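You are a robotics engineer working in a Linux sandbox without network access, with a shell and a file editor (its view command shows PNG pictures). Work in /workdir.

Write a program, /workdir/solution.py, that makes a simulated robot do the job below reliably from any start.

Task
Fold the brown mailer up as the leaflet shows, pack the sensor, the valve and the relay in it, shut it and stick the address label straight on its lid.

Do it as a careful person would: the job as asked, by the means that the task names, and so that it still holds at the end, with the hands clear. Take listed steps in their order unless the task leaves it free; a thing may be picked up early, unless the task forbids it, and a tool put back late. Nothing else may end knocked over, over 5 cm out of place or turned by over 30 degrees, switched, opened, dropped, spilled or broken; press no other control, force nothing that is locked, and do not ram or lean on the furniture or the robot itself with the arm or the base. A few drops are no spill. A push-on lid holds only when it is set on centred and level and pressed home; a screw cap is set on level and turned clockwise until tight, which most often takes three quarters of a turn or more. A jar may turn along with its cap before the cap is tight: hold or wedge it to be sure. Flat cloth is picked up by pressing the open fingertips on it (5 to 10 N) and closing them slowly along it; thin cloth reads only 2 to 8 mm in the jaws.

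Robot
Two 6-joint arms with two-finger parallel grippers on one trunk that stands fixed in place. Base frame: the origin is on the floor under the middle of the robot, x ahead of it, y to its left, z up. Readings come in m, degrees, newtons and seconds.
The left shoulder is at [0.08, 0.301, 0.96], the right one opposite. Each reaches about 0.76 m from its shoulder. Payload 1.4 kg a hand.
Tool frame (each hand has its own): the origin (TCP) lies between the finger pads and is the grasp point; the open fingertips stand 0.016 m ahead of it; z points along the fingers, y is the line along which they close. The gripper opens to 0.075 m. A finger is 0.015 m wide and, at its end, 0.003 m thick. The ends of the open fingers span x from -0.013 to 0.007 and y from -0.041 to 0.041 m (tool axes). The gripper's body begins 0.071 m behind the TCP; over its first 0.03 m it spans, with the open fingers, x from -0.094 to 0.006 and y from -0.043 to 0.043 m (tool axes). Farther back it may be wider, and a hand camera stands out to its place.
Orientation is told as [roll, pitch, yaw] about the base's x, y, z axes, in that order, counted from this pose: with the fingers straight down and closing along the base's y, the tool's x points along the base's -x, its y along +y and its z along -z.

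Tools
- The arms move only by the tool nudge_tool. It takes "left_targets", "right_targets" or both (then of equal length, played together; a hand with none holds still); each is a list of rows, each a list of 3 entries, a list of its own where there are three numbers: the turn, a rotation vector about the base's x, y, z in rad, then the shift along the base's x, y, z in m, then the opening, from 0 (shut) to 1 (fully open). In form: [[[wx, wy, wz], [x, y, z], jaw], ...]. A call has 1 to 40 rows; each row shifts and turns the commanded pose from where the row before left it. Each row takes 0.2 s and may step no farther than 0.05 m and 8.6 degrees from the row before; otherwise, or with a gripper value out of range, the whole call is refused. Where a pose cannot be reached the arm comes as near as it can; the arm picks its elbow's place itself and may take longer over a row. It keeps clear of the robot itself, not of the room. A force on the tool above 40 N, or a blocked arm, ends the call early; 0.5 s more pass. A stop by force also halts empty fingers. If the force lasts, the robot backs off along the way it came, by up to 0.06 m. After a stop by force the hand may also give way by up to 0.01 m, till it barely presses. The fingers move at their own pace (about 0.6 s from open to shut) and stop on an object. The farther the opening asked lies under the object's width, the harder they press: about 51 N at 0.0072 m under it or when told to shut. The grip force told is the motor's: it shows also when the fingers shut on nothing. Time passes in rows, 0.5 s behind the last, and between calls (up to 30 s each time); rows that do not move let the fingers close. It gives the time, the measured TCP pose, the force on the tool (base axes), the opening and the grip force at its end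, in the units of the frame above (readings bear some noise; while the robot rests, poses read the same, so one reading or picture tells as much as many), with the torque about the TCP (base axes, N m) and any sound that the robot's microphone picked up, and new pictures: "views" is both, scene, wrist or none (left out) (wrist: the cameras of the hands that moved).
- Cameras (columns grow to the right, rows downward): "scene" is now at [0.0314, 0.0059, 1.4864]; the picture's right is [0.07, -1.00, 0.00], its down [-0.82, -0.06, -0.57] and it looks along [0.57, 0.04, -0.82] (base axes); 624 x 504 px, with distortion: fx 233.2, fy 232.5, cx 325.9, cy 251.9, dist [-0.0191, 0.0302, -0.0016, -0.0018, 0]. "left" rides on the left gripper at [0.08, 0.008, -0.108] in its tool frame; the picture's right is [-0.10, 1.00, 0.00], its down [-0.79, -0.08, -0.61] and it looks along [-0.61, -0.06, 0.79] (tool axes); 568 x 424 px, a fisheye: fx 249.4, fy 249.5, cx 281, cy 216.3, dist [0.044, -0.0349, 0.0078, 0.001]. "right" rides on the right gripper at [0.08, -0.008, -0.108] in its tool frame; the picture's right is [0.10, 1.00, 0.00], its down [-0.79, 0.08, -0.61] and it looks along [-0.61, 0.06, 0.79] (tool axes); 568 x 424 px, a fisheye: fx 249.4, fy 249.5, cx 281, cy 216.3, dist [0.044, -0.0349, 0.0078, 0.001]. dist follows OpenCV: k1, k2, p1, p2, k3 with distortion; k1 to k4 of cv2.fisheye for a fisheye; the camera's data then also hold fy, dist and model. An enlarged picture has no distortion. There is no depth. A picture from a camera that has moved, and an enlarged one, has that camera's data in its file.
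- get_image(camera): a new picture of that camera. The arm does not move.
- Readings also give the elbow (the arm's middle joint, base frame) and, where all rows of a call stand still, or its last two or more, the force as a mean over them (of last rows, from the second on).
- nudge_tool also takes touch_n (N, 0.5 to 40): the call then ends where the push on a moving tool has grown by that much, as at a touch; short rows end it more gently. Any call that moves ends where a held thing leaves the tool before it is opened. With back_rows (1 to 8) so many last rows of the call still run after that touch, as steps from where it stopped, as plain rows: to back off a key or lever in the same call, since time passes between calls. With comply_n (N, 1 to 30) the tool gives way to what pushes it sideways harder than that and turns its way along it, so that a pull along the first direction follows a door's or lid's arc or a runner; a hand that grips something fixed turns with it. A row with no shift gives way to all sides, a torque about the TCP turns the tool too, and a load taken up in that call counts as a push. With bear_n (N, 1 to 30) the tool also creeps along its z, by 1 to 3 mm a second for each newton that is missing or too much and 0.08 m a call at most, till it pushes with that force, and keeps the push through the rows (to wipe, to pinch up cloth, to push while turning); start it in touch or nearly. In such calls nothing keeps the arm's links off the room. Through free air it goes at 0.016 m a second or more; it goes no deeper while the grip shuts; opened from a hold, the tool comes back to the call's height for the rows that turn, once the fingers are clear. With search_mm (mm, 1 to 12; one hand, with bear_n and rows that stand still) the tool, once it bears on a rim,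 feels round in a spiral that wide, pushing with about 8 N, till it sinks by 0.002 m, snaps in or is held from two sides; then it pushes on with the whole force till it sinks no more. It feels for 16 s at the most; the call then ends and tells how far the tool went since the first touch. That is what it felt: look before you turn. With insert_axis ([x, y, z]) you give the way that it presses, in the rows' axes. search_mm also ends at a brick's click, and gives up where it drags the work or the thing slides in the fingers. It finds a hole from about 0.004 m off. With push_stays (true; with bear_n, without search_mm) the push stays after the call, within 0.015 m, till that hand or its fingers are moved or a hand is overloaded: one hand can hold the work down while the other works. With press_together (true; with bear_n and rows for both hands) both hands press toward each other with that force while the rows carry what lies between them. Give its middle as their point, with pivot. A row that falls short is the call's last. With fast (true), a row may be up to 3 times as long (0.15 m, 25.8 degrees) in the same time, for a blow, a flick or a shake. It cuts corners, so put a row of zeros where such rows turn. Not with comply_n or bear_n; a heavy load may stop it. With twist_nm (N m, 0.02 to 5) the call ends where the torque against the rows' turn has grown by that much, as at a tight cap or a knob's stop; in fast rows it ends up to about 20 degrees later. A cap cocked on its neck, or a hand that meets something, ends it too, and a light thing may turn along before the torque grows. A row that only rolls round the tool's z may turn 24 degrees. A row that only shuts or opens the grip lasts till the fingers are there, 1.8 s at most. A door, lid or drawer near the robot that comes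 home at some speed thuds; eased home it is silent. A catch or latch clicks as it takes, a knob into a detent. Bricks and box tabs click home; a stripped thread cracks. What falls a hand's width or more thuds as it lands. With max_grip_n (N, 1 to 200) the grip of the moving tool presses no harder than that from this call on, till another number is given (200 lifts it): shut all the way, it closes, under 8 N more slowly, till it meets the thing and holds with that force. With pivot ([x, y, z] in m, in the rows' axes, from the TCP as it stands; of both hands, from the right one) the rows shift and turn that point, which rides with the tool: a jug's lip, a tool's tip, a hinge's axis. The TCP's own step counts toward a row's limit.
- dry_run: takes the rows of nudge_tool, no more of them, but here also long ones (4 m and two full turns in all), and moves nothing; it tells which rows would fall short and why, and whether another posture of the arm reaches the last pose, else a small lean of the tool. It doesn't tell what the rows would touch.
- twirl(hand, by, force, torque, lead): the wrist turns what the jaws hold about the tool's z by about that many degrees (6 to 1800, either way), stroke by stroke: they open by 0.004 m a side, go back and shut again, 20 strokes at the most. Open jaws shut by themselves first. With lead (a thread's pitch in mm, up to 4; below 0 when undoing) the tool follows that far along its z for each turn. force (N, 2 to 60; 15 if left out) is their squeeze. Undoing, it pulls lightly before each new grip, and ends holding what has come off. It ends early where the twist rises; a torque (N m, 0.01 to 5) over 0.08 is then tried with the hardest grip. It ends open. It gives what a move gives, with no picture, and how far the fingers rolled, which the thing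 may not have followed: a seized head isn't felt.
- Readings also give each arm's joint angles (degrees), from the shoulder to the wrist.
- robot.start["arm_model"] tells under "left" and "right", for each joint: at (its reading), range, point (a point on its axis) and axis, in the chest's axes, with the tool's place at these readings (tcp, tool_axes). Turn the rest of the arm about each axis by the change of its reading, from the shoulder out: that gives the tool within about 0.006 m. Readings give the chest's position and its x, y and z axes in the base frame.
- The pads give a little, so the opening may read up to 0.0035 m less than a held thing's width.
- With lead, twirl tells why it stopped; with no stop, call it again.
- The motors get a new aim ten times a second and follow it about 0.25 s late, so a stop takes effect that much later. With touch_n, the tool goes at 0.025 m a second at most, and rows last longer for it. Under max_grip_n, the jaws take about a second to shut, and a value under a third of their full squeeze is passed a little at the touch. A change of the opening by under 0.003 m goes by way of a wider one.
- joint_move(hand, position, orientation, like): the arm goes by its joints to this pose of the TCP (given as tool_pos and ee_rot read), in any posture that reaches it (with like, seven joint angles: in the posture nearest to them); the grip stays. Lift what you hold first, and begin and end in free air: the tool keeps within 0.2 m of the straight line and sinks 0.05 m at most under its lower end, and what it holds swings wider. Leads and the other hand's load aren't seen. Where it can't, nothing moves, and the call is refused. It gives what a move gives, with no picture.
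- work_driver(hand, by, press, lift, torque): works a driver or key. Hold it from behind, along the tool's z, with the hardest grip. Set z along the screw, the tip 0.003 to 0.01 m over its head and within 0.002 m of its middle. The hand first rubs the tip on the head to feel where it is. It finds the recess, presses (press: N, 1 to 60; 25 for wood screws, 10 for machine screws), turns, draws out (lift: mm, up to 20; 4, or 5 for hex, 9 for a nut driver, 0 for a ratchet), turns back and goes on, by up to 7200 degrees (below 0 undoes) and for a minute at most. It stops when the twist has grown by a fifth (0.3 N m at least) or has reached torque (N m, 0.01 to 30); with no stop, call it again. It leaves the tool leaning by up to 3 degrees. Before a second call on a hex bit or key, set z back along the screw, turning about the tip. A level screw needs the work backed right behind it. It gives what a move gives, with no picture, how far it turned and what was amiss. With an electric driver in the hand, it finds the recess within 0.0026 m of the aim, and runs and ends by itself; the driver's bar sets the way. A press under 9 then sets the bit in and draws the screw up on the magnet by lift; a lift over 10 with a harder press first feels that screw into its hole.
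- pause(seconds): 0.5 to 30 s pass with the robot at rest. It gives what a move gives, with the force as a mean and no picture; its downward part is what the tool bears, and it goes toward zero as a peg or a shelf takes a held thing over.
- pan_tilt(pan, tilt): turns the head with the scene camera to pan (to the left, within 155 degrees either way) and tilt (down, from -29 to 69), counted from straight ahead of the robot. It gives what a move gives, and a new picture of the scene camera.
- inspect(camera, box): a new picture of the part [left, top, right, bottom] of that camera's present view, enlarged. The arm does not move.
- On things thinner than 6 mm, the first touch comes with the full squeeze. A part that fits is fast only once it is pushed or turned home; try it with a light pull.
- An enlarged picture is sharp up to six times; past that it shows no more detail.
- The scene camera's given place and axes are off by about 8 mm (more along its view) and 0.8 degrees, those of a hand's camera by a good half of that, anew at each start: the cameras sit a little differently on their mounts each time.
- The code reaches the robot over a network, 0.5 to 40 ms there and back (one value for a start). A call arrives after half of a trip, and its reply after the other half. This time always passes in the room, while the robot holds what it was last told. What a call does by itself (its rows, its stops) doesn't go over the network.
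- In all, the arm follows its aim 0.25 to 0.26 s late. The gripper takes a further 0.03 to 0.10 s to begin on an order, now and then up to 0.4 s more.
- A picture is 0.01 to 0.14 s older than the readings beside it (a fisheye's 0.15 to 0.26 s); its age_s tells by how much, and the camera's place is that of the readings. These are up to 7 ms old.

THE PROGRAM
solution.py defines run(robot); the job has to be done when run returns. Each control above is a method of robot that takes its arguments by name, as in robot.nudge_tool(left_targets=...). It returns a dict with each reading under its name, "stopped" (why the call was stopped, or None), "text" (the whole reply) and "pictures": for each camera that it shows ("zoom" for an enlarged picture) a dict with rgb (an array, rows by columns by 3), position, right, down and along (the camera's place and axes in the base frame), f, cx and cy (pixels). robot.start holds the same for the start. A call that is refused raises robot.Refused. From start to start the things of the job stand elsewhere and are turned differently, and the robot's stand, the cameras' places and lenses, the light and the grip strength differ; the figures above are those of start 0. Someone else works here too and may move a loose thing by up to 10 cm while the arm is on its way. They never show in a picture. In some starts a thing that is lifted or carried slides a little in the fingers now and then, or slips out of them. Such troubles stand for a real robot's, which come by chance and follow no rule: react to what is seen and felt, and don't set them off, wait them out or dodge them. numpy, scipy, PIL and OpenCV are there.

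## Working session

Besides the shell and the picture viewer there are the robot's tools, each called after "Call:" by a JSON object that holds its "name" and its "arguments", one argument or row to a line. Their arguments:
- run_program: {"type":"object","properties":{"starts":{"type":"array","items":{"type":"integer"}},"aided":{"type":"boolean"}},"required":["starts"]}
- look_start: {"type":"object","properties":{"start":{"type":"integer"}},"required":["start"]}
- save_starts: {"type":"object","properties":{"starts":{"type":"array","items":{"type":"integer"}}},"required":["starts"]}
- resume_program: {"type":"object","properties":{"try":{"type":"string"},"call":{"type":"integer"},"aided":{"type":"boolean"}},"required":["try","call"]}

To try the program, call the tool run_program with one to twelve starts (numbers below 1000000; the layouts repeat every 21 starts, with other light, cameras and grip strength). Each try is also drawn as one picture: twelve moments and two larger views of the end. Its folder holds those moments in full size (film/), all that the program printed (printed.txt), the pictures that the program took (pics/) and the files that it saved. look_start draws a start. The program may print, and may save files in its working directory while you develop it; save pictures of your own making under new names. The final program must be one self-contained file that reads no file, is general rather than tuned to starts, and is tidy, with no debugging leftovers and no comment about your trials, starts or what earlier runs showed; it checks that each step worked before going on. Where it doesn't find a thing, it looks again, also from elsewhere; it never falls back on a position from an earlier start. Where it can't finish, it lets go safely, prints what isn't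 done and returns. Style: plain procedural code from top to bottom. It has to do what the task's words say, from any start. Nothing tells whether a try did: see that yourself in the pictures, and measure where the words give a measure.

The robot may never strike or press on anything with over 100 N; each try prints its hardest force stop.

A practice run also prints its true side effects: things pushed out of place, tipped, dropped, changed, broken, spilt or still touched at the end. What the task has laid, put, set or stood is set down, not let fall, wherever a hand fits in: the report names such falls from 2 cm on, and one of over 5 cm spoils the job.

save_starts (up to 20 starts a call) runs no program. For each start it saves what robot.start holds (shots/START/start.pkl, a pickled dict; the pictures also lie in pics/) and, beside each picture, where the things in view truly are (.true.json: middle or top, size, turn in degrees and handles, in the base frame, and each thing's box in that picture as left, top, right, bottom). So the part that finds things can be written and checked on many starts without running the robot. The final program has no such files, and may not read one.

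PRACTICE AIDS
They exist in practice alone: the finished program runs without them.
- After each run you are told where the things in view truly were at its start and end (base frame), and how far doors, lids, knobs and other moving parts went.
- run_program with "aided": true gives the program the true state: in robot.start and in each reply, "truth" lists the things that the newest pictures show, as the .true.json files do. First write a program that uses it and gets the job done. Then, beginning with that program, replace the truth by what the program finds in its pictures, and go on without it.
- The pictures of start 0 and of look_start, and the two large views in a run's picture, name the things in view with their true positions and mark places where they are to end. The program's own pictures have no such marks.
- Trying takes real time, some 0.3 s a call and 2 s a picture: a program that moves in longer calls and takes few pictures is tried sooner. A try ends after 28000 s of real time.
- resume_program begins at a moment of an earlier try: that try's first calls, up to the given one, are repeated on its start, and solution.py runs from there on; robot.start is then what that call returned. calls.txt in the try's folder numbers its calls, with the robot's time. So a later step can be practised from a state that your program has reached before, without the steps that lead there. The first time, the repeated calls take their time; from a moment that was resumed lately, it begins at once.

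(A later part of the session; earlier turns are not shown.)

```bash
cd /workdir; cat src/d_move.py src/e_find.py
```

```text
# ---------------------------------------------------------------- moving the arms

LOW = np.array([-148, -88, 15, -88, 2, -118.0])
HIGH = np.array([173, 118, 175, 88, 178, 118.0])
STIFFNESS = np.radians([80, 80, 80, 10, 10, 10]) * 1000  # N mm a degree
FRICTION = np.array([0.35, 1.15, 0.9, 0.85, 0.65, 0.62])  # degrees by which a joint trails its command
TIP = np.array([0, 0, 16.0])
OPEN = 75.0


class Failed(Exception):
    """A step did not work."""


def call(name, **arguments):
    reply = getattr(S['robot'], name)(**arguments)
    if 'left_tool_pos' in reply:
        S['reply'] = reply
    return reply


def begin(robot):
    S.update(robot=robot, reply=robot.start, box=np.eye(4), folds={}, scene=np.eye(4))
    for h in SIDE:
        T = read_pose(h, robot.start)
        S[h] = dict(command=T, q=joints_for(h, T), lead=np.zeros(6), offsets=np.zeros(6), local=np.zeros(6),
                    trim=np.zeros(6), jaw=OPEN, way=way(T), mount=MOUNT[h])


def read_joints(h):
    return joints_for(h, read_pose(h, S['reply']))


def tool_pose(h):
    """Where the hand truly is."""
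    return twist_at(forward(h, read_joints(h) + S[h]['offsets']), S[h]['local'])


def twist_at(T, v):
    """A tool pose shifted by v[:3] and turned by v[3:] about its tip, in base axes."""
    return shift(v[:3]) @ turn(v[3:], np.linalg.norm(v[3:]), at(T, TIP)) @ T


def gap(h):
    return 1000 * S['reply'][h + '_finger_gap']


def way(pose, point=TIP, force=(0, 0, 0), jaw=None, free=False):
    """A pose to pass, with the force that the tool's point is to push with; a free one is reached joint by joint."""
    return dict(pose=pose, point=np.array(point, float), force=np.array(force, float), jaw=jaw, free=free)


def aim(place, fingers, closing, point=TIP, force=(0, 0, 0), frame=None, **more):
    """The way that puts a point of the tool at a place; everything is given in the mailer's axes or another frame."""
    frame = S['box'] if frame is None else frame
    z = unit(fingers)
    y = unit(closing - z * (z @ closing))
    T = np.eye(4)
    T[:3, :3] = np.column_stack([np.cross(y, z), y, z])
    return way(frame @ shift(place) @ T @ shift(-np.array(point)), point, frame[:3, :3] @ force, **more)


def shifted(w, by=(0, 0, 0), force=None, frame=None, **more):
    """The same way, moved along the mailer's axes or with another force."""
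    R = (S['box'] if frame is None else frame)[:3, :3]
    return {**w, 'pose': shift(R @ by) @ w['pose'], 'force': w['force'] if force is None else R @ force,
            'jaw': None, 'free': False, **more}


def margin(h, pose):
    """By how many degrees the joints stay inside their ranges."""
    q = joints_for(h, pose) - S[h]['offsets']
    return min((q - LOW).min(), (HIGH - q).min(), q[2] - 20)


def roomy(h, pose):
    """Whether the arm takes a pose with room to spare at its joints, over the table and before the trunk."""
    outmost = np.vstack([chain(h, joints_for(h, pose))[0][3:5], at(pose, [[88, 0, -120], [-96, 45, -70], [-96, -45, -70]])])
    return margin(h, pose) > 4 and all(z > TABLE + 25 and (abs(y) > 230 or x > (205 if z < 1010 else 185)) for x, y, z in outmost)


def between(h, a, b, step):
    """The ways of single rows from a to b."""
    start, end = at(a['pose'], b['point']), at(b['pose'], b['point'])
    spin = rotvec(b['pose'] @ inv(a['pose']))
    qa, qb = joints_for(h, a['pose']), joints_for(h, b['pose'])
    angle = np.linalg.norm(qb - qa) if b['free'] else np.linalg.norm(spin)
    n = int(max(np.linalg.norm(end - start) / step, angle / min(7.5, 0.6 * step),
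                np.linalg.norm(b['force'] - a['force']) / 2.5)) + 1
    ways = []
    for t in np.arange(1, n + 1) / n:
        pose = (forward(h, qa + t * (qb - qa)) if b['free'] else
                shift(t * (end - start)) @ turn(spin, t * np.linalg.norm(spin), start) @ a['pose'])
        ways.append({**b, 'pose': pose, 'force': a['force'] + t * (b['force'] - a['force'])})
    return ways


def command_for(h, w):
    """The command that brings the soft, rubbing joints to a way."""
    arm = S[h]
    q = joints_for(h, twist_at(w['pose'], arm['trim'] - arm['local'])) - arm['offsets']
    arm['lead'] = np.clip(arm['lead'] + 8 * (q - arm['q']), -FRICTION, FRICTION)
    arm['q'], arm['way'] = q, w
    points, axes, T = chain(h, q)
    load = np.cross(axes, at(T, w['point']) - points) @ w['force'] / STIFFNESS
    return forward(h, np.clip(q + arm['lead'] + load, LOW + 0.5, HIGH - 0.5))


def move(step=30, rest=0, options=None, **ways):
    """Takes one or both hands along their ways, by about step mm a row; two hands keep in time way by way."""
    goals = []
    for i in range(max(map(len, ways.values()))):
        paths = {h: between(h, S[h]['way'], w[i], step) if i < len(w) else [S[h]['way']] for h, w in ways.items()}
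        n = max(map(len, paths.values()))
        for k in range(n):
            goals.append({})
            for h, path in paths.items():
                w = path[-(-(k + 1) * len(path) // n) - 1]
                S[h]['jaw'] = S[h]['jaw'] if w['jaw'] is None else w['jaw']
                goals[-1][h] = command_for(h, w), S[h]['jaw']
    return play(goals + goals[-1:] * rest, options or {})


def play(goals, options):
    """Sends the hands through commanded poses and openings, and returns all that the robot said."""
    said = ''
    while goals:
        rows, reached = {h: [] for h in goals[0]}, []
        command = {h: S[h]['command'] for h in rows}
        for i, goal in enumerate(goals):
            steps = {h: np.r_[(T - command[h])[:3, 3], rotvec(T @ inv(command[h]))] for h, (T, _) in goal.items()}
            parts = int(max(max(np.linalg.norm(v[:3]) / 49, np.linalg.norm(v[3:]) / 8.5) for v in steps.values())) + 1
            if len(reached) + parts > 40:
                break
            for _ in range(parts):
                for h, v in steps.items():
                    rows[h].append([list(np.radians(v[3:] / parts)), list(v[:3] / parts / 1000), goal[h][1] / OPEN])
                    command[h] = shift(v[:3] / parts) @ turn(v[3:], np.linalg.norm(v[3:]) / parts, command[h][:3, 3]) @ command[h]
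                reached.append((i, dict(command)))
        reply = call('nudge_tool', **{h + '_targets': r for h, r in rows.items()}, **options)
        said += reply['text']
        cut = re.search(r'(?:stopped in|as the arm can:) row (\d+)', reply['text'])
        done, command = reached[int(cut[1]) - 1 if cut else -1]
        for h in rows:
            S[h]['command'] = read_pose(h, reply) if reply['stopped'] else command[h]
        if reply['stopped'] and 'held thing left' not in reply['stopped'] or 'out of reach' in reply['text']:
            raise Failed('a move ended short: ' + (reply['stopped'] or re.search('out of reach.*', reply['text'])[0]))
        goals = goals[done + 1:]
    return said


def miss(h):
    """How far the tool's point is from its way, in the mailer's axes."""
    w = S[h]['way']
    return S['box'][:3, :3].T @ (at(tool_pose(h), w['point']) - at(w['pose'], w['point']))


def where(h, point=None):
    """The place of a point of the tool in the mailer's axes."""
    return at(inv(S['box']) @ tool_pose(h), S[h]['way']['point'] if point is None else point)


def settle(h, axes=(1, 1, 1), close=0.8, tries=3):
    """Corrects the command till the hand is on its way along the given axes of the mailer."""
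    for _ in range(tries):
        off = S['box'][:3, :3] @ (miss(h) * axes)
        tilt = rotvec(tool_pose(h) @ inv(S[h]['way']['pose']))
        if np.linalg.norm(off) < close:
            return
        S[h]['trim'] = np.clip(S[h]['trim'] - 0.7 * np.r_[off, tilt], -25, 25)
        move(**{h: [S[h]['way']]})


def travel(**ways):
    """Takes hands through free air."""
    for h in ways:
        S[h]['trim'] = np.zeros(6)
    move(step=45, **{h: [{**w, 'free': True} for w in path] for h, path in ways.items()})


def parked(h):
    return way(shift(270, 400 * SIDE[h], 960) @ DOWN, jaw=OPEN)


def aside(h):
    """The way on which an arm hides nothing of the table."""
    return way(shift(200, 470 * SIDE[h], 1010) @ turn(Z, 30 * SIDE[h]) @ DOWN, jaw=OPEN)


# ---------------------------------------------------------------- finding the mailer, and where the hands truly are

MOUNT = {'left': twist(np.array([79.8, 7.9, -107.3, -28.43, -31.37, 91.77])),
         'right': twist(np.array([79.8, -7.9, -107.3, -30.55, -27.72, 81.10]))}
FINGER_EDGE = np.array([(6.5, 44.5, -8), (6, 40, 16), (6, 37.5, 16), (-6, 37.5, 16), (-27, 38, -8)])


def picture(camera):
    call('pause', seconds=0.5)
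    return prepare(dict(call('get_image', camera=camera)['pictures'][camera]))


def scene_camera(pic):
    return camera_pose(pic) @ S['scene']


def hand_camera(h):
    return tool_pose(h) @ S[h]['mount']


def enlarged(place, half):
    """An enlarged picture of what the scene camera sees round a place."""
    view = S['view']
    p = at(inv(scene_camera(view)), place)
    u, v = project(view, p)
    size = view['f'] * half / p[2]
    height, width = view['rgb'].shape[:2]
    box = np.clip([u - size, v - 0.8 * size, u + size, v + 0.8 * size], 0, [width - 1, height - 1] * 2)
    return prepare(dict(call('inspect', camera='scene', box=[int(b) for b in box])['pictures']['zoom']))


def from_above(pic, camera, image, height=0, scale=3):
    """An image of a camera laid on the table's plane; rows run along x and columns along y, scale mm each."""
    x, y = np.mgrid[100:900:scale, -700:700:scale].astype(float)
    return sample(image, project(pic, at(inv(camera), np.stack([x, y, np.full_like(x, TABLE + height)], -1))))


def find_blank(pic):
    """The pose of the flat blank, by trying its shape at every turn."""
    brown = from_above(pic, scene_camera(pic), pic['brown'], scale=5)
    brown = np.pad(2 * brown - 1, 70, constant_values=-1)
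    best = (-1e9, None)
    for yaw in range(0, 360, 4):
        shape = np.zeros((141, 141), np.float32)
        for _, _, _, outline in PANELS.values():
            corners = np.array(outline) @ turn(Z, yaw)[:2, :2].T / 5 + 70
            cv2.fillPoly(shape, [np.round(corners[:, ::-1]).astype(np.int32)], 1)
        _, score, _, (j, i) = cv2.minMaxLoc(cv2.matchTemplate(brown, shape, cv2.TM_CCORR))
        if score / shape.sum() > best[0]:
            best = (score / shape.sum(), flat_pose(100 + 5 * i, -700 + 5 * j, yaw))
    return best[1] if best[0] > 0.3 else None


def fit_mount(h, pic):
    """The hand camera's place on the hand, from the open fingertips in front of the card."""
    rgb = pic['rgb'].astype(np.float32)
    red = rgb[..., 0] - 0.8 * rgb[..., 2]
    t = np.r_[np.arange(0.1, 0.95, 0.07), 1.3, 1.5, 1.7, np.arange(3.1, 3.95, 0.07)]
    edge = np.column_stack([np.interp(t, range(5), c) for c in FINGER_EDGE.T])
    ahead = np.column_stack([np.interp(t + 0.01, range(5), c) for c in FINGER_EDGE.T])
    edge, ahead = (np.vstack([e, e * [1, -1, 1]]) for e in (edge, ahead))
    v = np.zeros(3)

    def pixels(v, points=edge):
        return project(pic, at(inv(shift(v) @ MOUNT[h]), points))

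    for reach in (14, 10, 5, 3, 3):
        px = pixels(v)
        normal = unit(pixels(v, ahead) - px)[:, ::-1] * [-1, 1] * np.sign(edge[:, 1:2])
        steps = np.arange(-reach, reach + 0.1, 0.25)
        line = px[:, None] + steps[:, None] * normal[:, None]
        rise = (sample(red, line + normal[:, None]) - sample(red, line - normal[:, None])).clip(0)
        rise *= (rise > 0.6 * rise.max(1, keepdims=True)) & (abs(steps - steps[rise.argmax(1), None]) < 2)
        good = rise.max(1) > 0.4 * np.percentile(rise.max(1), 80)
        found = px + normal * ((rise @ steps) / (rise.sum(1) + 1e-9))[:, None]
        fit = least_squares(lambda v: np.r_[np.sum((pixels(v) - found) * normal, 1)[good], v / 10], v,
                            loss='cauchy', f_scale=reach / 5)
        v = fit.x
    return shift(v) @ MOUNT[h] if (abs(fit.fun) < 1).sum() > 0.7 * len(edge) else None


def sight(pic, camera, box):
    """The flat blank's pose in a camera, from a guess that may be some degrees off."""
    pivot = shift(0, 0, -200 if 'dist' in pic else 0)

    def explain(v):
        return [inv(camera @ pivot @ twist(v) @ inv(pivot)) @ box], {}

    v, _, share = fit_outline([pic], explain, [15] * 3 + [4] * 3, (40, 40, 30, 20, 12, 7, 4, 3, 3))
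    return explain(v)[0][0] if share > 0.5 else None


def find_mailer():
    """Finds the flat blank with the scene camera, and by it that camera's true height and tilt."""
    for pan, tilt in ((0, 58), (15, 50), (-15, 64)):
        S['view'] = prepare(dict(call('pan_tilt', pan=pan, tilt=tilt)['pictures']['scene']))
        box = find_blank(S['view'])
        if box is None:
            continue
        pic = enlarged(at(box, [0, 70, 0]), 330)
        T = sight(pic, scene_camera(pic), box)
        if T is not None:
            S['box'] = box
            return pic, T
    raise Failed('the flat mailer is not to be seen')


def calibrate(scene_pic, scene_sight):
    """Finds the offsets of all joints and the cameras' true places from views of the flat blank."""
    views = []
    centre = at(S['box'], [0, 30, 0])
    for h, s in SIDE.items():
        mounts = []
        for yaw, lean, height in ((20, (0, 0), 70), (80, (0, -0.3), 90), (-35, (0.3, -0.2), 100), (45, (0.1, 0), 60)):
            frame = flat_pose(np.clip(centre[0], 380, 440), s * max(s * centre[1] + 20, -30), -s * yaw)
            travel(**{h: [aim([-40, 0, height], [lean[0], s * lean[1], -1], Y, frame=frame, jaw=OPEN)]})
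            pic = picture(h)
            mounts.append(fit_mount(h, pic))
            T = sight(pic, hand_camera(h), S['box'])
            if T is not None:
                views.append((h, read_joints(h), T))
        travel(**{h: [aside(h)]})
        mounts = [m for m in mounts if m is not None]
        if not mounts or sum(v[0] == h for v in views) < 2:
            raise Failed('the %s camera does not show the blank and the fingers' % h)
        S[h]['mount'] = shift(np.median([m[:3, 3] for m in mounts], 0) - MOUNT[h][:3, 3]) @ MOUNT[h]

    def misses(v):
        box = S['box'] @ flat_pose(*v[:3], 0)
        scene = inv(camera_pose(scene_pic)) @ box @ inv(scene_sight)
        out = [scene[:3, 3] / 6, rotvec(scene) / 0.5, v[3:] / 2]
        for h, q, T in views:
            seen = box @ inv(S[h]['mount'] @ T)
            told = forward(h, q + (v[3:9] if h == 'left' else v[9:]))
            out += [(seen - told)[:3, 3] / 1.5, rotvec(seen @ inv(told)) / [0.4, 0.4, 0.8], (seen - forward(h, q))[:3, 3] / 10]
        return np.concatenate(out)

    fit = least_squares(misses, np.zeros(15), loss='soft_l1')
    v = fit.x
    S['box'] = S['box'] @ flat_pose(*v[:3], 0)
    S['scene'] = inv(camera_pose(scene_pic)) @ S['box'] @ inv(scene_sight)
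    for h, offsets in (('left', v[3:9]), ('right', v[9:])):
        S[h]['offsets'] = offsets
        S[h]['way'] = way(forward(h, S[h]['q'] + offsets))
    debug('calibration', v[3:9], v[9:], [S[h]['mount'][:3, 3] - MOUNT[h][:3, 3] for h in SIDE], round(np.sqrt(np.mean(fit.fun ** 2)), 2), len(views))


def look(h=None, moved=3, unsure=None, half=290):
    """Updates the mailer's pose and unsure folds from the scene camera, or these and the hand's pose from its camera."""
    unsure = unsure or {}
    pic = picture(h) if h else enlarged(at(S['box'], [0, 40, 60]), half)
    if h:
        S[h]['local'] = np.zeros(6)
    camera = tool_pose(h) if h else scene_camera(pic)

    def state(v):
        folds = {**S['folds'], **{name: S['folds'].get(name, 0) + a for name, a in zip(unsure, v[9:])}}
        return S['box'] @ flat_pose(*v[:3], 0), folds

    def explain(v):
        box, folds = state(v)
        return [inv(twist_at(camera, v[3:9]) @ S[h]['mount'] if h else camera @ twist(v[3:9])) @ box], folds

    own = [1.5, 1.5, 2, 0.6, 0.6, 1] if h else [0.3] * 3 + [0.03] * 3
    spread = np.array([moved, moved, moved / 2.5] + own + list(unsure.values()), float)
    if h:
        v, _, share = fit_outline([pic], explain, spread, (20, 12, 7, 4, 3, 3))
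    else:
        v, _, share = fit_outline([pic], explain, spread, (12, 7, 4, 3, 3), fit_shape(pic, explain, spread))
    debug('look', h, v, round(share, 2), overlay=(pic, explain(v)[0][0], state(v)[1]))
    if share > 0.3:
        S['box'], S['folds'] = state(v)
        if h:
            S[h]['local'] = v[3:9]
    if h:
        S[h]['way'] = {**S[h]['way'], 'pose': twist_at(forward(h, S[h]['q'] + S[h]['offsets']), S[h]['local'] - S[h]['trim'])}
    return share > 0.3
```

```bash
cd /workdir; cat src/f_fold.py
```

```text
# ---------------------------------------------------------------- creasing the flat blank

OTHER = {'left': 'right', 'right': 'left'}
LETTER = {'left': 'L', 'right': 'R'}


def park():
    travel(**{h: [parked(h)] for h in SIDE})


def lift(height=70, **jaws):
    """Takes the load off the named hands, sets their jaws, and raises them."""
    ways = {h: shifted(S[h]['way'], force=np.zeros(3)) for h in jaws}
    move(**{h: [w] + [{**w, 'jaw': jaws[h]}] * (3 if abs(jaws[h] - S[h]['jaw']) > 3 else 0) + [shifted(w, height * Z)]
            for h, w in ways.items()})


def stretch(h, x, y):
    """How far the fingers have to slant ahead, as a tangent, for the hand to reach down to a place on the mailer."""
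    return np.clip((np.linalg.norm(at(S['box'], [x, y, 0])[:2] - [60, 300 * SIDE[h]]) - 490) / 170, 0, 0.6)


def crease(h, hinge, out, closing, length, force, slant):
    """A flap that hand h folds: a point of its hinge, the way to its free edge, the force that it takes there,
    and how the fingers slant along the hinge."""
    return dict(h=h, hinge=np.array([*hinge, CARD / 2]), out=out, closing=closing, length=length, force=force, slant=slant)


def on_flap(c, angle, inset=0, push=0, turning=0, drop=0, lean=4.5, jaw=OPEN):
    """The way that puts the outer finger's pad under a flap at an angle, pushing toward its hinge and round it."""
    out = c['out']
    along, normal = out * cos(angle) + Z * sin(angle), Z * cos(angle) - out * sin(angle)
    place = c['hinge'] + (c['length'] - inset) * along - CARD / 2 * normal - drop * Z
    slant = c['slant'] * (1 + 0.75 * np.clip((angle - 10) / 50, 0, 1))
    sign = out @ c['closing']
    return aim(place, -out * sin(lean) - Z * cos(lean) + slant, sign * (out * cos(lean) - Z * sin(lean)),
               [min(5, 30 * np.linalg.norm(slant)), sign * jaw / 2, 16], turning * normal - push * along, jaw=jaw)


def pin(h, x, y, lean, ahead=0):
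    """The way of shut fingers that hold the card down."""
    return aim([x, y, CARD + 1], [SIDE[h] * sin(lean), ahead, -cos(lean)], -X, force=-17 * Z, jaw=0)


def idle(w, up=0, **more):
    """The same way without its force, and higher."""
    return shifted(w, up * Z, np.zeros(3), **more)


def pinned(h, hold, ways, step=8):
    """Moves hand h, while the other one holds the card down and leans against its push."""
    leaning = [{**hold, 'force': hold['force'] + w['force'] * [-0.7, -0.7, 0]} for w in ways]
    return move(step=step, **{h: ways, OTHER[h]: leaning})


def set_down(h, w, hold, jaw=0, height=80):
    """Brings hand h close over its way w, and the other one to its hold, which it comes to with that opening."""
    g = OTHER[h]
    travel(**{h: [idle(w, height, jaw=w['jaw']), idle(w, 25)], g: [idle(hold, height, jaw=jaw), idle(hold, 30)]})
    before = S['box']
    look(h)
    w, hold = ({**v, 'pose': S['box'] @ inv(before) @ v['pose']} for v in (w, hold))
    move(step=6, **{h: [idle(w, 8)], g: [idle(hold)] + [idle(hold, jaw=0)] * (3 if jaw else 0) + [hold]})
    settle(h, close=1.2)
    return hold


def catch_edge(c, hold, top, push):
    """Lifts a flat flap by the friction of one pad on its edge, far enough for it to stay off the table."""
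    h, force = c['h'], c['force']
    for attempt in range(4):
        start = on_flap(c, 0, -6)
        pinned(h, hold, [start, shifted(start, force=-5 * Z), on_flap(c, 0, -6, 1, -3), on_flap(c, 0, 0, 3, -3),
                         on_flap(c, 0, 0, push, -5)], 4)
        debug('in', miss(h))
        rise = np.degrees(np.array([0, 4.5, 14, 28]) / c['length'])
        for angle, share in zip(rise, (-0.55, 0.17, 0.45, 0.72)):
            pinned(h, hold, [on_flap(c, angle, 0, push, share * force)], 5)
        pinned(h, hold, [on_flap(c, (rise[-1] + top) / 2, 0, push, force), on_flap(c, top, 0, push, force)], 7)
        caught = -miss(h) @ c['out'] < 22
        debug('catch', caught, miss(h))
        pinned(h, hold, [on_flap(c, top), on_flap(c, 0.7 * top, -6), on_flap(c, 0.3 * top, -10)], 12)
        if caught:
            return
    raise Failed('the edge of a flap slips off the finger')


def swept(c, angle, effort=1, jaw=24):
    """The way of the finger that takes a flap round: under its edge at first, then on its outer face."""
    t = np.clip((angle - 45) / 40, 0, 1)
    drop = min(12, c['length'] * sin(min(angle, 90)) - 1.5) * (1 - t)
    return on_flap(c, angle, 13 * t, effort * (3.5 - 2.8 * t), effort * c['force'] * (1 + 0.15 * t), drop, 18,
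                   OPEN + t * (jaw - OPEN))


def sweep(c, rest, top):
    """The ways that take a flap from where it rests to an angle."""
    under = swept(c, rest, 0)
    ways = [shifted(under, 10 * c['out'], jaw=under['jaw']), shifted(under, force=-2.5 * c['out'])]
    ways += [swept(c, a) for a in np.linspace(rest + 12, min(top, 168), int((top - rest) / 13))]
    return ways + [on_flap(c, 178, 13, 0, 10, 0, 18, 24)] * (top == 180)


def let_go(c, top, bottom):
    return [swept(c, a, 0) for a in range(top, bottom - 1, -15)]


def crease_back_ear(h):
    s = SIDE[h]
    ear = crease(h, (-90 * s, 85), -s * X, -X, 54, 2.6, 0.7 * stretch(h, -50 * s, 85) * Y)
    hold = set_down(h, on_flap(ear, 0, -6), pin(OTHER[h], 40 * s, 85, 10, max(0.3, stretch(OTHER[h], 35 * s, 90))))
    catch_edge(ear, hold, 45, 7)
    peek('caught', c=(0, 60, 20))
    pinned(h, hold, sweep(ear, 12, 180), 9)
    pinned(h, hold, let_go(ear, 160, 70), 14)
    lift(**{h: S[h]['jaw'], OTHER[h]: 0})
    S['folds']['back ear' + LETTER[h]] = 90


def wall_frame(wall, angle):
    """The mailer's axes, turned along with the front or the back wall."""
    t = 1 if wall == 'back' else -1
    return S['box'] @ turn(t * X, angle, np.array([0, 59 * t, CARD / 2]))


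def start_front_crease():
    """Pins the front wall and tilts the rest of the blank up by an ear: the wall then stays off the table."""
    grasp, hold = aim([-90, 85, 25], stretch('left', -75, 95) * Y - Z, -X), pin('right', 35, -73, 12)
    travel(left=[idle(grasp, 70, jaw=40)], right=[idle(hold, 90, jaw=0), idle(hold, 20)])
    move(step=10, left=[grasp], right=[idle(hold), hold])
    move(rest=2, left=[{**grasp, 'jaw': 0}])
    debug('pinch', gap('left'), miss('left'))

    def tilted(angle, force):
        T = wall_frame('front', -angle) @ inv(S['box'])
        return {**grasp, 'pose': T @ grasp['pose'], 'force': T[:3, 2] * force}

    move(step=12, left=[tilted(a, min(3.2, a / 4)) for a in (12, 24, 38)])
    debug('tilted', miss('left'))
    move(step=15, left=[tilted(24, 0), tilted(12, 0), tilted(6, 0), tilted(0, -1)],
         right=[shifted(hold, force=-8 * Z), idle(hold), idle(hold, 10), idle(hold, 25)])
    lift(left=40, right=0)
    S['folds']['front'] = 12


def crease_front():
    wall = crease('left', (-38, -59), -Y, Y, 65, 4.5, 0.4 * X)
    rest = S['folds']['front']
    hold = set_down('left', sweep(wall, rest, 90)[0], pin('right', 15, -18, 50))
    pinned('left', hold, sweep(wall, rest, 90) + let_go(wall, 80, 35))
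    far = pin('right', 22, 30, 50)
    move(step=10, right=[idle(hold), idle(hold, 15), idle(far, 15), idle(far), far])
    pinned('left', far, sweep(wall, 40, 180))
    debug('178', miss('left'))
    pinned('left', far, let_go(wall, 165, 60), 12)
    lift(left=S['left']['jaw'], right=0)
    S['folds'].update({'front': 86, 'front earL': -39, 'front earR': -39})


def crease_front_ear(h):
    """Pushes a front ear round till it lies on the wall, which the other hand holds."""
    s = SIDE[h]

    def behind(angle, force):
        along, normal = -s * X * cos(angle) + Y * sin(angle), s * X * sin(angle) + Y * cos(angle)
        return aim([-90 * s, -60, 38] + 40 * along - 7 * normal, [0.3 * s, 0.02, -1] + 0.3 * normal, -X, force=force * normal, jaw=0)

    rest = int(S['folds']['front ear' + LETTER[h]])
    hold = aim([55 * s, -61, 40], [-0.45 * s, 0, -1], -s * Y, force=-12 * Z, jaw=0)
    hold = set_down(h, behind(rest - 30, 0), hold, jaw=40)
    pinned(h, hold, [behind(rest - 30, 0), behind(rest, 1)] + [behind(a, 3) for a in range(rest + 20, 165, 15)] + [behind(175, 6)], 9)
    debug('ear', miss(h)); peek('ear flat')
    pinned(h, hold, [behind(a, 0) for a in range(160, 59, -20)], 14)
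    lift(**{h: 0, OTHER[h]: 30})
    S['folds']['front ear' + LETTER[h]] = 90


# ---------------------------------------------------------------- rolling the side walls

def rolling(h, angle, effort=1):
    """The way of the finger that takes a side flap up (to 90) and its inner wall over and down (to 270).

    The other finger comes down behind the outer wall.
    """
    out = -SIDE[h] * X

    def toward(a):
        return out * cos(a) + Z * sin(a)

    rise, over = min(angle, 90), max(angle - 90, 0)
    place = (93 * out + CARD / 2 * Z + 65.5 * toward(rise) + 6.5 * toward(rise + over / 2) + 44 * toward(angle)
             - np.interp(angle, [18, 35, 55], [14, 8, 2.5]) * toward(angle + 90) + 22 * Y)
    lean = np.interp(angle, [55, 90, 150, 180, 225, 255], [50, 32, 30, 22, 8, 0])
    jaw = np.interp(angle, [85, 135, 180, 200, 225, 250, 270], [0, 60, 58, 50, 40, 24, 12])
    force = (np.interp(angle, [85, 105, 200, 240], [2, 4.5, 4.5, 2]) * toward(angle + 90)
             - np.interp(angle, [30, 90, 130, 170], [0.5, 2, 1, 0]) * toward(angle))
    force = force if angle < 190 else force * Z
    return aim(place, -out * sin(lean) - Z * cos(lean) + np.interp(angle, [20, 70], [0.4, 0.9]) * Y,
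               SIDE[h] * (out * cos(lean) - Z * sin(lean)),
               [0, -SIDE[h] * (jaw / 2 + np.interp(angle, [150, 210], [2.5, 0])), 16], effort * force, jaw=jaw)


def crease_side(h):
    """Gets a pad under a side flap while the other hand lifts the mailer by its front wall, and creases the flap.

    Returns the way of that other hand, which still holds the wall.
    """
    s, g = SIDE[h], OTHER[h]

    def under(angle, force):
        along, normal = -s * X * cos(angle) + Z * sin(angle), s * X * sin(angle) + Z * cos(angle)
        lean, jaw = np.interp(angle, [40, 90], [50, 30]), np.interp(angle, [45, 85], [OPEN, 45])
        return aim([-93 * s, -15, 0] + 131 * along, [s * sin(lean), np.interp(angle, [15, 60], [0.15, 0.5]), -cos(lean)], -X,
                   [0, s * jaw / 2, -8], force * (normal - 0.25 * along), jaw=jaw)

    beside = shifted(under(14, 0), -34 * s * X, jaw=OPEN)
    hold = set_down(h, beside, aim([38 * s, -61, 38], [-0.45 * s, 0, -1], -s * Y, force=-2 * Z, jaw=0), jaw=36)
    move(step=14, **{h: [beside, under(14, 0)], g: [idle(hold, 56)] * 2})
    hold = shifted(hold, force=-14 * Z)
    move(step=10, **{h: [under(14, 0.5), under(14, 1.2), under(14, 1.4)], g: [idle(hold, 25), idle(hold), hold]})
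    debug('down')
    pinned(h, hold, [under(a, 2) for a in range(22, 93, 10)], 12)
    debug('up', miss(h)); peek('up')
    pinned(h, hold, [under(a, 0) for a in (80, 60, 45, 30)] + [shifted(under(30, 0), [-75 * s, 0, 20])], 20)
    S['folds']['outer' + LETTER[h]] = 42
    return hold


def on_back_ear(h, angle, lean, force=(0, 0, 0)):
    """The way that pinches a back ear while its wall stands at an angle."""
    place = at(inv(S['box']) @ wall_frame('back', angle), [-90 * SIDE[h], 95, 27])
    return aim(place, [0, sin(lean), -cos(lean)], -X, force=force, jaw=0)


def raise_back(h):
    """Stands the back wall up by its ear, in several goes, and returns the way that holds it so."""
    g = OTHER[h]
    hold = pin(g, 35 * SIDE[h], -12, 12, 0.5)
    rest = S['folds'].get('back', 0)
    travel(**{h: [idle(on_back_ear(h, rest, 12), 80, jaw=36)], g: [idle(hold, 150, jaw=0), idle(hold, 40)]})
    move(step=12, **{g: [idle(hold), shifted(hold, force=-9 * Z)]})
    for _ in range(8):
        lean = next(a for a in range(-2, 40, 2) if margin(h, idle(on_back_ear(h, rest, a), 15)['pose']) > 3)
        grasp = on_back_ear(h, rest, lean)
        move(step=14, **{h: [idle(grasp, 12, jaw=36), idle(grasp)]})
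        settle(h, close=2, tries=2)
        move(rest=2, **{h: [grasp]})
        spin = min(56 - lean, 87 - rest)
        ways = [on_back_ear(h, rest + a, lean + a, -6 * Z) for a in np.linspace(0, spin, 6)]
        move(step=11, **{h: ways})
        rep(h, 'raised')
        S['folds']['back'] = rest + spin
        look(moved=4, unsure={'back': 5})
        lean += spin
        if lean + 87 - S['folds']['back'] < 58:
            break
        move(step=15, **{h: [idle(w) for w in ways[-2:1:-1]] + [idle(ways[2], jaw=36)] * 2})
        rest = 0.56 * S['folds']['back'] - 11
    lift(140, **{g: 0})
    travel(**{g: [parked(g)]})
    for _ in range(4):
        lean += 87 - S['folds']['back']
        S['folds']['back'] = 87
        held = on_back_ear(h, 87, lean, -10 * Z)
        move(step=8, **{h: [held]})
        look(moved=4, unsure={'back': 4})
        if abs(S['folds']['back'] - 87) < 2:
            return held
    raise Failed('the back wall does not stand up')


def roll_side(h, hold):
    """Stands a creased side flap up, turns its inner wall over and down, and squeezes it till the tabs click."""
    beside = shifted(rolling(h, 28, 0), -25 * SIDE[h] * X, jaw=0)
    travel(**{h: [shifted(beside, [-20 * SIDE[h], 0, 90], jaw=0), beside]})
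    pinned(h, hold, [rolling(h, 28, 0)] + [rolling(h, a, np.clip((a - 40) / 45, 0.1, 1)) for a in range(36, 91, 9)], 12)
    debug('up', miss(h)); peek('up')
    pinned(h, hold, [rolling(h, a) for a in range(105, 181, 15)], 10)
    debug('level', miss(h)); peek('level')
    pinned(h, hold, [rolling(h, a) for a in range(195, 241, 15)], 8)
    debug('down', miss(h), gap(h)); peek('down')
    pinned(h, hold, [rolling(h, a) for a in (250, 260, 270)], 6)
    debug('270', miss(h), gap(h)); peek('270')
    pinned(h, hold, [shifted(rolling(h, 270), force=-8 * Z, jaw=9), shifted(rolling(h, 270), force=-14 * Z, jaw=0)], 6)
    rep(h, 'squeezed')
    lift(90, **{h: 36})
    lift(90, **{OTHER[h]: 36})
    S['folds'].update({name + LETTER[h]: 90 for name in ('outer', 'top', 'inner')})


def press_side(h):
    """Presses a rolled wall down from above; tells whether its tabs clicked."""
    top = aim([-87.5 * SIDE[h], 0, 69], -Z, SIDE[h] * Y, jaw=56)
    above = shifted(top, [-30 * SIDE[h], -30, 70], jaw=56)
    travel(**{h: [above, shifted(top, 12 * Z)]})
    settle(h, close=1)
    said = move(step=6, rest=2, **{h: [shifted(top, force=-3 * Z), shifted(top, force=-20 * Z)]})
    move(step=15, **{h: [idle(top), idle(top, 15), above]})
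    return 'click' in said
```

```bash
cd /workdir; cat src/g_parts.py
```

```text
# ---------------------------------------------------------------- the table

def cell(p):
    """The row and column of places in a picture from above."""
    return tuple(np.moveaxis(np.clip((np.asarray(p)[..., :2] - (100, -700)) / 3, 0, (266, 466)).round().astype(int), -1, 0))


def blank_outline(pose):
    return at(pose, np.vstack([points[0][::3] for points, _ in RIMS.values()]))


def spots(places, radius):
    """A picture from above of all that is near some places."""
    free = np.ones((267, 467), np.uint8)
    free[cell(places)] = 0
    return 3 * cv2.distanceTransform(free, cv2.DIST_L2, 5) < radius


def find_table():
    """The table's front and left edge: the first straight borders outward from the blank."""
    log = np.log(from_above(S['view'], scene_camera(S['view']), S['view']['rgb'][..., 0].astype(np.float32)) + 6)
    log = np.ma.array(log, mask=spots(blank_outline(S['box']), 65))
    row, column = cell(at(S['box'], [0, 50, 0]))

    def border(strip):
        step = strip[2:] - strip[:-2]
        step = abs(np.ma.median(step, 1).filled(0)) * (step.count(1) > 70)
        return 3 * np.argmax(np.r_[step, 1] > 0.1)

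    S['front'] = 100 + 3 * (row + 30) - border(log[row + 30::-1, max(column - 130, 0):column + 150])
    first = cell([S['front'] + 30, 0])[0]
    S['edge'] = -700 + 3 * column + border(log[first:first + 150, column:].T)


def on_table(place, inside):
    return S['front'] + inside < place[0] < S['front'] + 680 and S['edge'] - 1000 + inside < place[1] < S['edge'] - inside


def map_room(parts):
    """How far each place is from the things on the table that are neither the blank nor a part."""
    log = np.log(from_above(S['view'], scene_camera(S['view']), S['view']['rgb'].astype(np.float32).mean(2)) + 6)
    busy = abs(cv2.GaussianBlur(log, (0, 0), 1) - cv2.GaussianBlur(log, (0, 0), 2.5)) > 0.05
    x, y = np.mgrid[100:900:3, -700:700:3]
    busy &= (x > S['front'] + 20) & (y < S['edge'] - 20) & (y > S['edge'] - 970)
    floor = np.mgrid[-230:231:6, -124:300:6].reshape(2, -1).T
    floor = np.c_[floor, 0 * floor[:, 0]][FLAT[floor[:, 1] + 150, floor[:, 0] + 250] > 0]
    busy &= ~spots(at(S['box'], floor), 20) & ~spots([p[:3, 3] for p in parts], 70)
    S['room'] = np.minimum(3 * cv2.distanceTransform((~busy).astype(np.uint8), cv2.DIST_L2, 5), 200).round()


# ---------------------------------------------------------------- finding the parts
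# A part's own axes: the origin is on the table under the place to grip, x runs along it.

# The height of each part, its width, and its patches from above: colour, middle, length and width.
PARTS = {'valve': (18, 27, [('dark', 28, 28, 26), ('pale', -14, 56, 27)] + [('dark', x, 8, 8) for x in (-30, -14, 2)]),
         'relay': (21, 28, [('orange', -2.5, 30, 28), ('dark', 15, 5, 28)]),
         'sensor': (17, 42, [('blue', 0, 50, 42), ('pale', 0, 37, 22)])}


def colours(pic):
    """How blue, orange, dark and pale each pixel is, from 0 to 1, beside the table round it."""
    log = np.log(cv2.GaussianBlur(pic['rgb'].astype(np.float32), (0, 0), 0.6) + 6)
    grey = (abs(pic['warm']) < 0.1) & (pic['valid'] > 0)
    grey &= log[..., 1] > np.percentile(log[..., 1][grey], 70) - 0.35
    small = cv2.resize(np.dstack([log[..., 1] * grey, grey]).astype(np.float32), None, fx=0.125, fy=0.125, interpolation=cv2.INTER_AREA)
    total, share = np.moveaxis(cv2.resize(cv2.GaussianBlur(small, (0, 0), 4), grey.shape[::-1]), -1, 0)
    light = log[..., 1] - (total + 0.01 * np.median(log[..., 1][grey])) / (share + 0.01)
    redder = log[..., 0] - log[..., 1]
    redder = (redder - np.median(redder[grey])) * pic['valid']
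    plain = np.interp(abs(pic['warm']), [0.25, 0.4], [1, 0]) * pic['valid']
    maps = dict(blue=np.interp(pic['warm'], [-0.6, -0.35], [1, 0]), orange=np.interp(redder, [0.24, 0.31], [0, 1]),
                dark=np.interp(light, [-0.8, -0.5], [1, 0]) * plain, pale=np.interp(light, [-0.2, 0.05], [0, 1]) * plain)
    return {k: m.astype(np.float32) for k, m in maps.items()}


def part_picture(name, yaw, foot):
    """The colours of a part as they show on the plane of its top, where its foot appears shifted; 1.5 mm a pixel."""
    patches = PARTS[name][2]
    picture = np.zeros((81, 81), np.uint8)
    for drop, shown in ((foot, [i for i, p in enumerate(patches) if p[3] > 25]), (0, range(len(patches)))):
        for i in shown:
            _, x, length, width = patches[i]
            top = at(turn(Z, yaw), [(x + a * length / 2, b * width / 2, 0) for a in (1, -1) for b in (1, -1)])[:, :2]
            hull = cv2.convexHull(((np.vstack([top, top + drop])[:, ::-1] / 1.5 + 40) * 8).astype(np.int32))
            cv2.fillConvexPoly(picture, hull, 0 if np.any(drop) and patches[i][0] == 'pale' else i + 1, shift=3)
    return {k: np.isin(picture, [i + 1 for i, p in enumerate(patches) if p[0] == k]).astype(np.float32) for k, *_ in patches}


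def see_part(name, pic, camera, near=None):
    """The pose of a part in a picture, or None."""
    height, _, patches = PARTS[name]
    maps = colours(pic)
    _, _, boxes, middles = cv2.connectedComponentsWithStats((from_above(pic, camera, maps[patches[0][0]], height) > 0.5).astype(np.uint8))
    places = [np.array([100 + 3 * i, -700 + 3 * j]) for (*_, area), (j, i) in zip(boxes, middles) if 20 < area < 500]
    if near is not None:
        places = [p for p in places + [near[:2, 3]] if np.linalg.norm(p - near[:2, 3]) < 130]
    found = [(0.5, None)]
    for place in [np.r_[p, TABLE + height] for p in places if on_table(p, -10)]:
        x, y = np.mgrid[-105:106:1.5, -105:106:1.5]
        px = project(pic, at(inv(camera), place + np.stack([x, y, 0 * x], -1)))
        seen = {k: sample(m, px) for k, m in maps.items()}
        foot = (camera[:2, 3] - place[:2]) * height / (camera[2, 3] - TABLE)

        def fit(yaw):
            score = 0
            for k, shape in part_picture(name, yaw, foot).items():
                weight, rim = (0.4, 0) if k == 'pale' else (1, 4)
                shape = shape - 0.6 * (cv2.dilate(shape, np.ones((2 * rim + 1, 2 * rim + 1))) - shape)
                worth = np.sqrt(shape.clip(0).sum())
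                score = score + np.dstack([cv2.matchTemplate(seen[k], shape, cv2.TM_CCORR) / worth, np.full((61, 61), worth)]) * weight
            _, best, _, (j, i) = cv2.minMaxLoc(score[..., 0] / score[..., 1])
            return best, place[0] + 1.5 * (i - 30), place[1] + 1.5 * (j - 30), yaw

        rough = max(fit(yaw) for yaw in range(0, 360, 15))[3]
        best, x, y, yaw = max(fit(rough + d) for d in range(-9, 10, 3))
        debug('part', name, round(best, 2), round(x), round(y), yaw)
        found.append((best, flat_pose(x, y, yaw)))
    return max(found, key=lambda f: f[0])[1]


def find_parts(*names):
    """Finds parts with the scene camera: on the left first, then all over the table with the arms aside."""
    missing = list(names)
    for x, y, half in ((480, 270, 340), (480, 330, 300), (450, 0, 250), (480, -300, 320), (680, 150, 300)):
        pic = enlarged([x, y, TABLE], half)
        for name in names:
            part = see_part(name, pic, scene_camera(pic)) if name in missing else None
            if part is not None:
                S['parts'][name] = part
                missing.remove(name)
        if not missing:
            return
        travel(**{h: [aside(h)] for h in SIDE})
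    raise Failed('the %s is not to be seen' % missing[0])


# ---------------------------------------------------------------- carrying the parts

HAND = np.array([(x, y, z) for x in (-96, -45, 7) for y in (-48, 48) for z in (-62, -84)] + [(0, -42, 16), (0, 42, 16)]
                + [(x, 0, -120) for x in (50, 80, 105)] + [(x, y, z) for x in (-80, -10) for y in (-35, 35) for z in (-140, -200, -260)])
SLOTS = {'sensor': (0, 0), 'valve': (-48, -14), 'relay': (48, 14)}  # where each lies in the box, and how the hand leans there


def gripping(pose, slant, up=0, **more):
    """The way of fingers that have a part between them; they slant along its x axis."""
    return aim([0, 0, 11.5 + up], [sin(slant), 0, -cos(slant)], Y, [0, 0, 8], frame=pose, **more)


def unhindered(h, ways):
    """Whether a hand passes these ways clear of the standing box, the feeder, the leaflet and what stands beside the table."""
    path = [ways[0]] + [w for a, b in zip(ways, ways[1:]) for w in between(h, a, {**b, 'free': True}, 45)]
    points = np.vstack([at(w['pose'], HAND) for w in path])
    x, y, z = at(inv(S['box']), points).T
    near_box = (abs(x) < 105) & (abs(y) < 72) & (z < 85) | (abs(x) < 150) & (y > 50) & (y < 110) & (z < 260)
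    crowded = (S['room'][cell(points)] < 6) & (z < np.where(points[:, 0] > S['front'] + 480, 300, 90))
    beside = (points[:, 1] > S['edge'] + 20) & (points[:, 0] > S['front'] + 160) & (z < 260)
    return all(roomy(h, w['pose']) for w in ways) and not np.any(crowded | beside | near_box & (S['folds'].get('back', 0) > 45))


def route_to(goal, slant, up):
    """The ways that take a held part over its place; into the box they lead over the left wall."""
    if goal[2, 3] < TABLE + 1:
        return [gripping(goal, slant, up)]
    level = S['box'] @ flat_pose(0, 0, 90, 0)
    return [gripping(S['box'] @ flat_pose(-215, -10, 90, 0), slant, 90), gripping(level @ shift(0, -at(inv(S['box']), goal[:3, 3])[0], 0), slant, 90)]


def plan_grip(name, goal):
    """The hand, the part's pose as the jaws will turn it, and the slant, with which it can go to a goal; or None."""
    boxed = goal[2, 3] > TABLE + 1
    options = [(abs(skew) + abs(slant - (35 if boxed else 15)) / 2 + 25 * (spin % 180 > 0) + 60 * (h == 'right'), h, spin + skew, slant)
               for h in (['left'] if boxed else SIDE) for spin in range(0, 360, 90 if name == 'relay' and not boxed else 180)
               for skew in (0, 12, -12, 24, -24) for slant in (range(30, 46, 5) if boxed else range(0, 61, 10))]
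    for _, h, spin, slant in sorted(options):
        part = S['parts'][name] @ turn(Z, spin)
        ways = [gripping(part, slant), gripping(part, slant, 60)] + route_to(goal, slant, 60)[:1]
        if unhindered(h, ways + [gripping(goal, slant)] * (not boxed)):
            return h, part, slant


def pull_closer(name):
    """Drags a part that is too far to grip toward the left shoulder, with shut fingers on its top."""
    place = S['parts'][name][:3, 3]
    radial = unit((place - [60, 300, 0]) * [1, 1, 0])
    frame = flat_pose(*place[:2], np.degrees(np.arctan2(radial[1], radial[0])), TABLE + PARTS[name][0])

    def pressing(x, up, force):
        return aim([x, 0, up], [sin(60), 0, -cos(60)], Y, [6, 0, 16], force * np.array([-0.5, 0, -1]), frame, jaw=0)

    if margin('left', pressing(0, 25, 0)['pose']) < 0:
        raise Failed('the %s is out of reach' % name)
    travel(left=[pressing(-60, 80, 0), pressing(0, 20, 0)])
    move(step=10, left=[pressing(0, 0, 0), pressing(0, 0, 4), pressing(-90, 0, 4), pressing(-90, 0, 0), pressing(-100, 60, 0)])


def carry(name, goal):
    """Picks a part up and sets it down at a goal, unless it has moved or slips; tells whether it found a grip for that."""
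    plan = plan_grip(name, goal)
    if plan is None:
        return False
    h, part, slant = plan
    width = PARTS[name][1]
    debug('carry', name, h, slant, round(heading(part)))
    travel(**{h: [gripping(part, slant, 60, jaw=OPEN)]})
    seen = see_part(name, picture(h), hand_camera(h), part)
    debug('seen', None if seen is None else ((inv(S['parts'][name]) @ seen)[:2, 3], wrap(heading(seen) - heading(S['parts'][name]), 180)))
    if seen is not None and np.linalg.norm((seen - part)[:2, 3]) < 15 and abs(wrap(heading(seen) - heading(S['parts'][name]), 180)) < 15:
        part = shift(*(seen - part)[:2, 3], 0) @ part
    elif S.pop('doubt', None) != name:
        S['doubt'] = name
        return True
    move(step=12, **{h: [gripping(part, slant, 30, jaw=width + 30), gripping(part, slant)]})
    move(rest=3, **{h: [gripping(part, slant, jaw=0)]})
    rep(h, 'grip')
    move(step=15, **{h: [gripping(part, slant, 60)]})
    for w in route_to(goal, slant, 60):
        if gap(h) > 10:
            travel(**{h: [w]})
    if gap(h) > 10:
        move(step=12, **{h: [gripping(goal, slant, 30)]})
        settle(h, close=3, tries=2)
        move(step=6, **{h: [gripping(goal, slant), gripping(goal, slant, force=-Z)]})
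        rep(h, 'down')
        move(rest=2, **{h: [gripping(goal, slant, jaw=gap(h) + 10)]})
        move(step=15, **{h: [gripping(goal, slant, 15), route_to(goal, slant, 60)[-1]]})
    travel(**{h: route_to(goal, slant, 60)[-2::-1]} if goal[2, 3] > TABLE + 1 and abs(where(h)[0]) < 200 else {h: [S[h]['way']]})
    return True


def free_place(name, taken):
    """A pose near the left arm, away from the places that are taken."""
    others = [p[:3, 3] for other, p in S['parts'].items() if other != name]
    x, y = np.mgrid[100:900:3, -700:700:3]
    free = ~taken & (S['room'] > 70) & (x > S['front'] + 60) & (y < S['edge'] - 55) & (np.hypot(x - 60, y - 300) < 620)
    for p in others:
        free &= np.hypot((x - p[0]) / 105, (y - p[1]) / 85) > 1
    if not free.any():
        raise Failed('there is no room for the %s' % name)
    best = np.argmin(np.where(free, np.hypot(x - 520, y - 330), 1e9))
    return flat_pose(x.flat[best], y.flat[best], 0)


def put_aside(name, taken):
    if not carry(name, free_place(name, taken)):
        pull_closer(name)


def clear_away(taken):
    """Takes the parts off the places that the blank and the hands need."""
    for _ in range(10):
        name = next((name for name, part in S['parts'].items() if taken[cell(part[:3, 3])]), None)
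        if name is None:
            return
        put_aside(name, cv2.dilate(taken.astype(np.uint8), np.ones((7, 7))) > 0)
        park()
        find_parts(*PARTS)
    raise Failed('the parts cannot be cleared away')


def in_box(name):
    x, y, _ = at(inv(S['box']), S['parts'][name][:3, 3])
    return abs(x) < 80 and abs(y) < 55


def pack():
    for _ in range(12):
        find_parts(*PARTS)
        name = next((name for name in SLOTS if not in_box(name)), None)
        if name is None:
            return
        x, lean = SLOTS[name]
        if not carry(name, S['box'] @ flat_pose(x, 1, 90, CARD + abs(lean) / 5) @ turn(X, lean, 11.5 * Z) @ shift(0, 0, 0)):
            put_aside(name, spots(area(S['box'], 170, -130, 400), 60))
        park()
        look(moved=5, unsure={'lid': 4})
    raise Failed('the parts cannot be packed')


# ---------------------------------------------------------------- bringing the blank into place

MIDDLE = shift(0, 35, 0)  # the point round which it is turned


def area(pose, half, near, far):
    """Points all over an oblong before the mailer's pose."""
    return at(pose, [(x, y, 0) for x in np.linspace(-half, half, half // 6) for y in np.linspace(near, far, (far - near) // 12)])


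def crowding(points, wanted):
    return np.sum((wanted - S['room'][cell(points)]).clip(0) ** 2) / wanted ** 2


def work_pose():
    """Where the blank can be folded with room for the hands, and with the fewest parts in the way."""
    x = max(395, S['front'] + 78)

    def cost(y):
        pose = flat_pose(x, y, -90)
        hands = np.vstack([area(pose, 320, -55, 85), area(pose, 190, -85, 200)])
        return 30 * crowding(hands, 10) + abs(y) + 3 * max(y + 400 - S['edge'], 0)

    return flat_pose(x, min(range(-100, 141, 10), key=cost), -90)


def swept_by(route):
    """The points that the blank's outline passes on a route of (x, y, yaw) of its middle."""
    stations = np.vstack([np.linspace(a, b, 10) for a, b in zip(route, route[1:])])
    outline = blank_outline(inv(MIDDLE))[::2, :2] @ [1, 1j]
    points = outline * np.exp(1j * np.radians(stations[:, 2:])) + (stations[:, :2] @ [1, 1j])[:, None]
    return np.stack([points.real, points.imag], -1).reshape(-1, 2)


def station(pose):
    return np.array([*(pose @ MIDDLE)[:2, 3], heading(pose)])


def plan_route(goal):
    """The route to a pose that keeps the blank off the feeder and the leaflet, straight or by way of a place to turn."""
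    a, b = station(S['box']), station(goal)
    short = wrap(b[2] - a[2])
    routes = []
    for spin in [short] + [short - 360 * np.sign(short)] * bool(abs(short) > 100):
        end = np.r_[b[:2], a[2] + spin]
        routes += [np.array([a, end])] + [np.array([a] + [(x, y, a[2] + t * spin) for t in turns] + [end])
                                         for x in range(int(b[0]) - 30, int(b[0]) + 60, 30) for y in range(-120, 151, 30)
                                         for turns in ([0], [0.5], [1], [0, 1])]
    return min(routes, key=lambda r: crowding(swept_by(r), 18) / (len(r) - 1) + len(r) + abs(np.diff(r, axis=0)).sum() / 100)


def slide(goal):
    """Drags the blank toward (x, y, yaw) with the shut fingers of both hands, turning it by 50 degrees at the most."""
    start = station(S['box'])
    spin = wrap(goal[2] - start[2])
    path = np.r_[goal[:2] - start[:2], spin] / (abs(spin) // 50 + 1)

    def pressing(h, t, down, drag=0):
        s = SIDE[h]
        places = [at(flat_pose(*(start + u * path)[:2], (u - 0.5) * path[2]), [0, 100 * s, CARD + 1]) for u in (t, t + 0.01)]
        radial = (places[0] - [60, 300 * s, 0]) * [1, 1, 0]
        fingers = unit(radial) * np.clip((np.linalg.norm(radial) - 420) / 250, 0, 0.8) - Z
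        return aim(places[0], fingers, at(turn(Z, (t - 0.5) * path[2]), Y), frame=np.eye(4), jaw=0,
                   force=down * (drag * unit(places[1] - places[0]) - Z))

    travel(**{h: [shifted(pressing(h, 0, 0), 90 * Z, jaw=0), shifted(pressing(h, 0, 0), 20 * Z)] for h in SIDE})
    move(step=8, **{h: [pressing(h, 0, 0), pressing(h, 0, 7)] for h in SIDE})
    move(step=15, rest=1, **{h: [pressing(h, t, 7, 0.55) for t in np.linspace(0, 1, 6)] for h in SIDE})
    lift(left=0, right=0)
    S['box'] = flat_pose(*(start + path)) @ inv(MIDDLE)
    park()
    look(moved=25, half=330)


def place_blank():
    """Clears the parts away and slides the blank to where it is to be folded."""
    goal = work_pose()
    route = plan_route(goal)
    debug('route', route)
    later = shutting_pose(goal)
    hands = np.vstack([area(goal, 285, -45, 20), area(goal, 170, -130, 125), area(later, 165, -130, 400), blank_outline(goal)])
    clear_away(spots(swept_by(route), 55) | spots(hands, 50))
    for i, stop in enumerate(route[1:], 2):
        for _ in range(7):
            off = stop - station(S['box'])
            if max(np.linalg.norm(off[:2]) / 12, abs(wrap(off[2])) / 3.5) < (1 if i == len(route) else 2):
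                break
            slide(stop)
        else:
            raise Failed('the blank does not slide into place')


def shutting_pose(pose):
    """Where the box is packed and shut."""
    x = max(418, S['front'] + 72)
    y = min(range(-100, 141, 10), key=lambda y: 30 * crowding(area(flat_pose(x, y, -90), 125, -85, 85), 10) + abs(y - np.clip(pose[1, 3], -40, 10)))
    return flat_pose(x, y, -90)


def drag_box(goal):
    """Takes the box to a pose by its front wall."""
    for _ in range(3):
        if np.linalg.norm((goal - S['box'])[:2, 3]) < 10 and abs(wrap(heading(goal) - heading(S['box']))) < 2.5:
            return
        h = 'left' if S['box'][1, 3] > 60 else 'right'
        hold = on_front_wall(h, 0)
        travel(**{h: [idle(hold, 90, jaw=36), idle(hold, 45)]})
        move(step=12, **{h: [hold] + [{**hold, 'jaw': 0}] * 4})
        pull = 0.6 * unit((goal - S['box'])[:3, 3])
        S['box'] = goal
        move(step=10, rest=1, **{h: [{**on_front_wall(h, 0), 'force': pull}]})
        lift(90, **{h: 36})
        park()
        look(moved=8, unsure={'lid': 4})


def on_front_wall(h, down):
    return aim([-30 * SIDE[h], -61, 42], [0.45 * SIDE[h], 0, -1], SIDE[h] * Y, force=-down * Z)
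```

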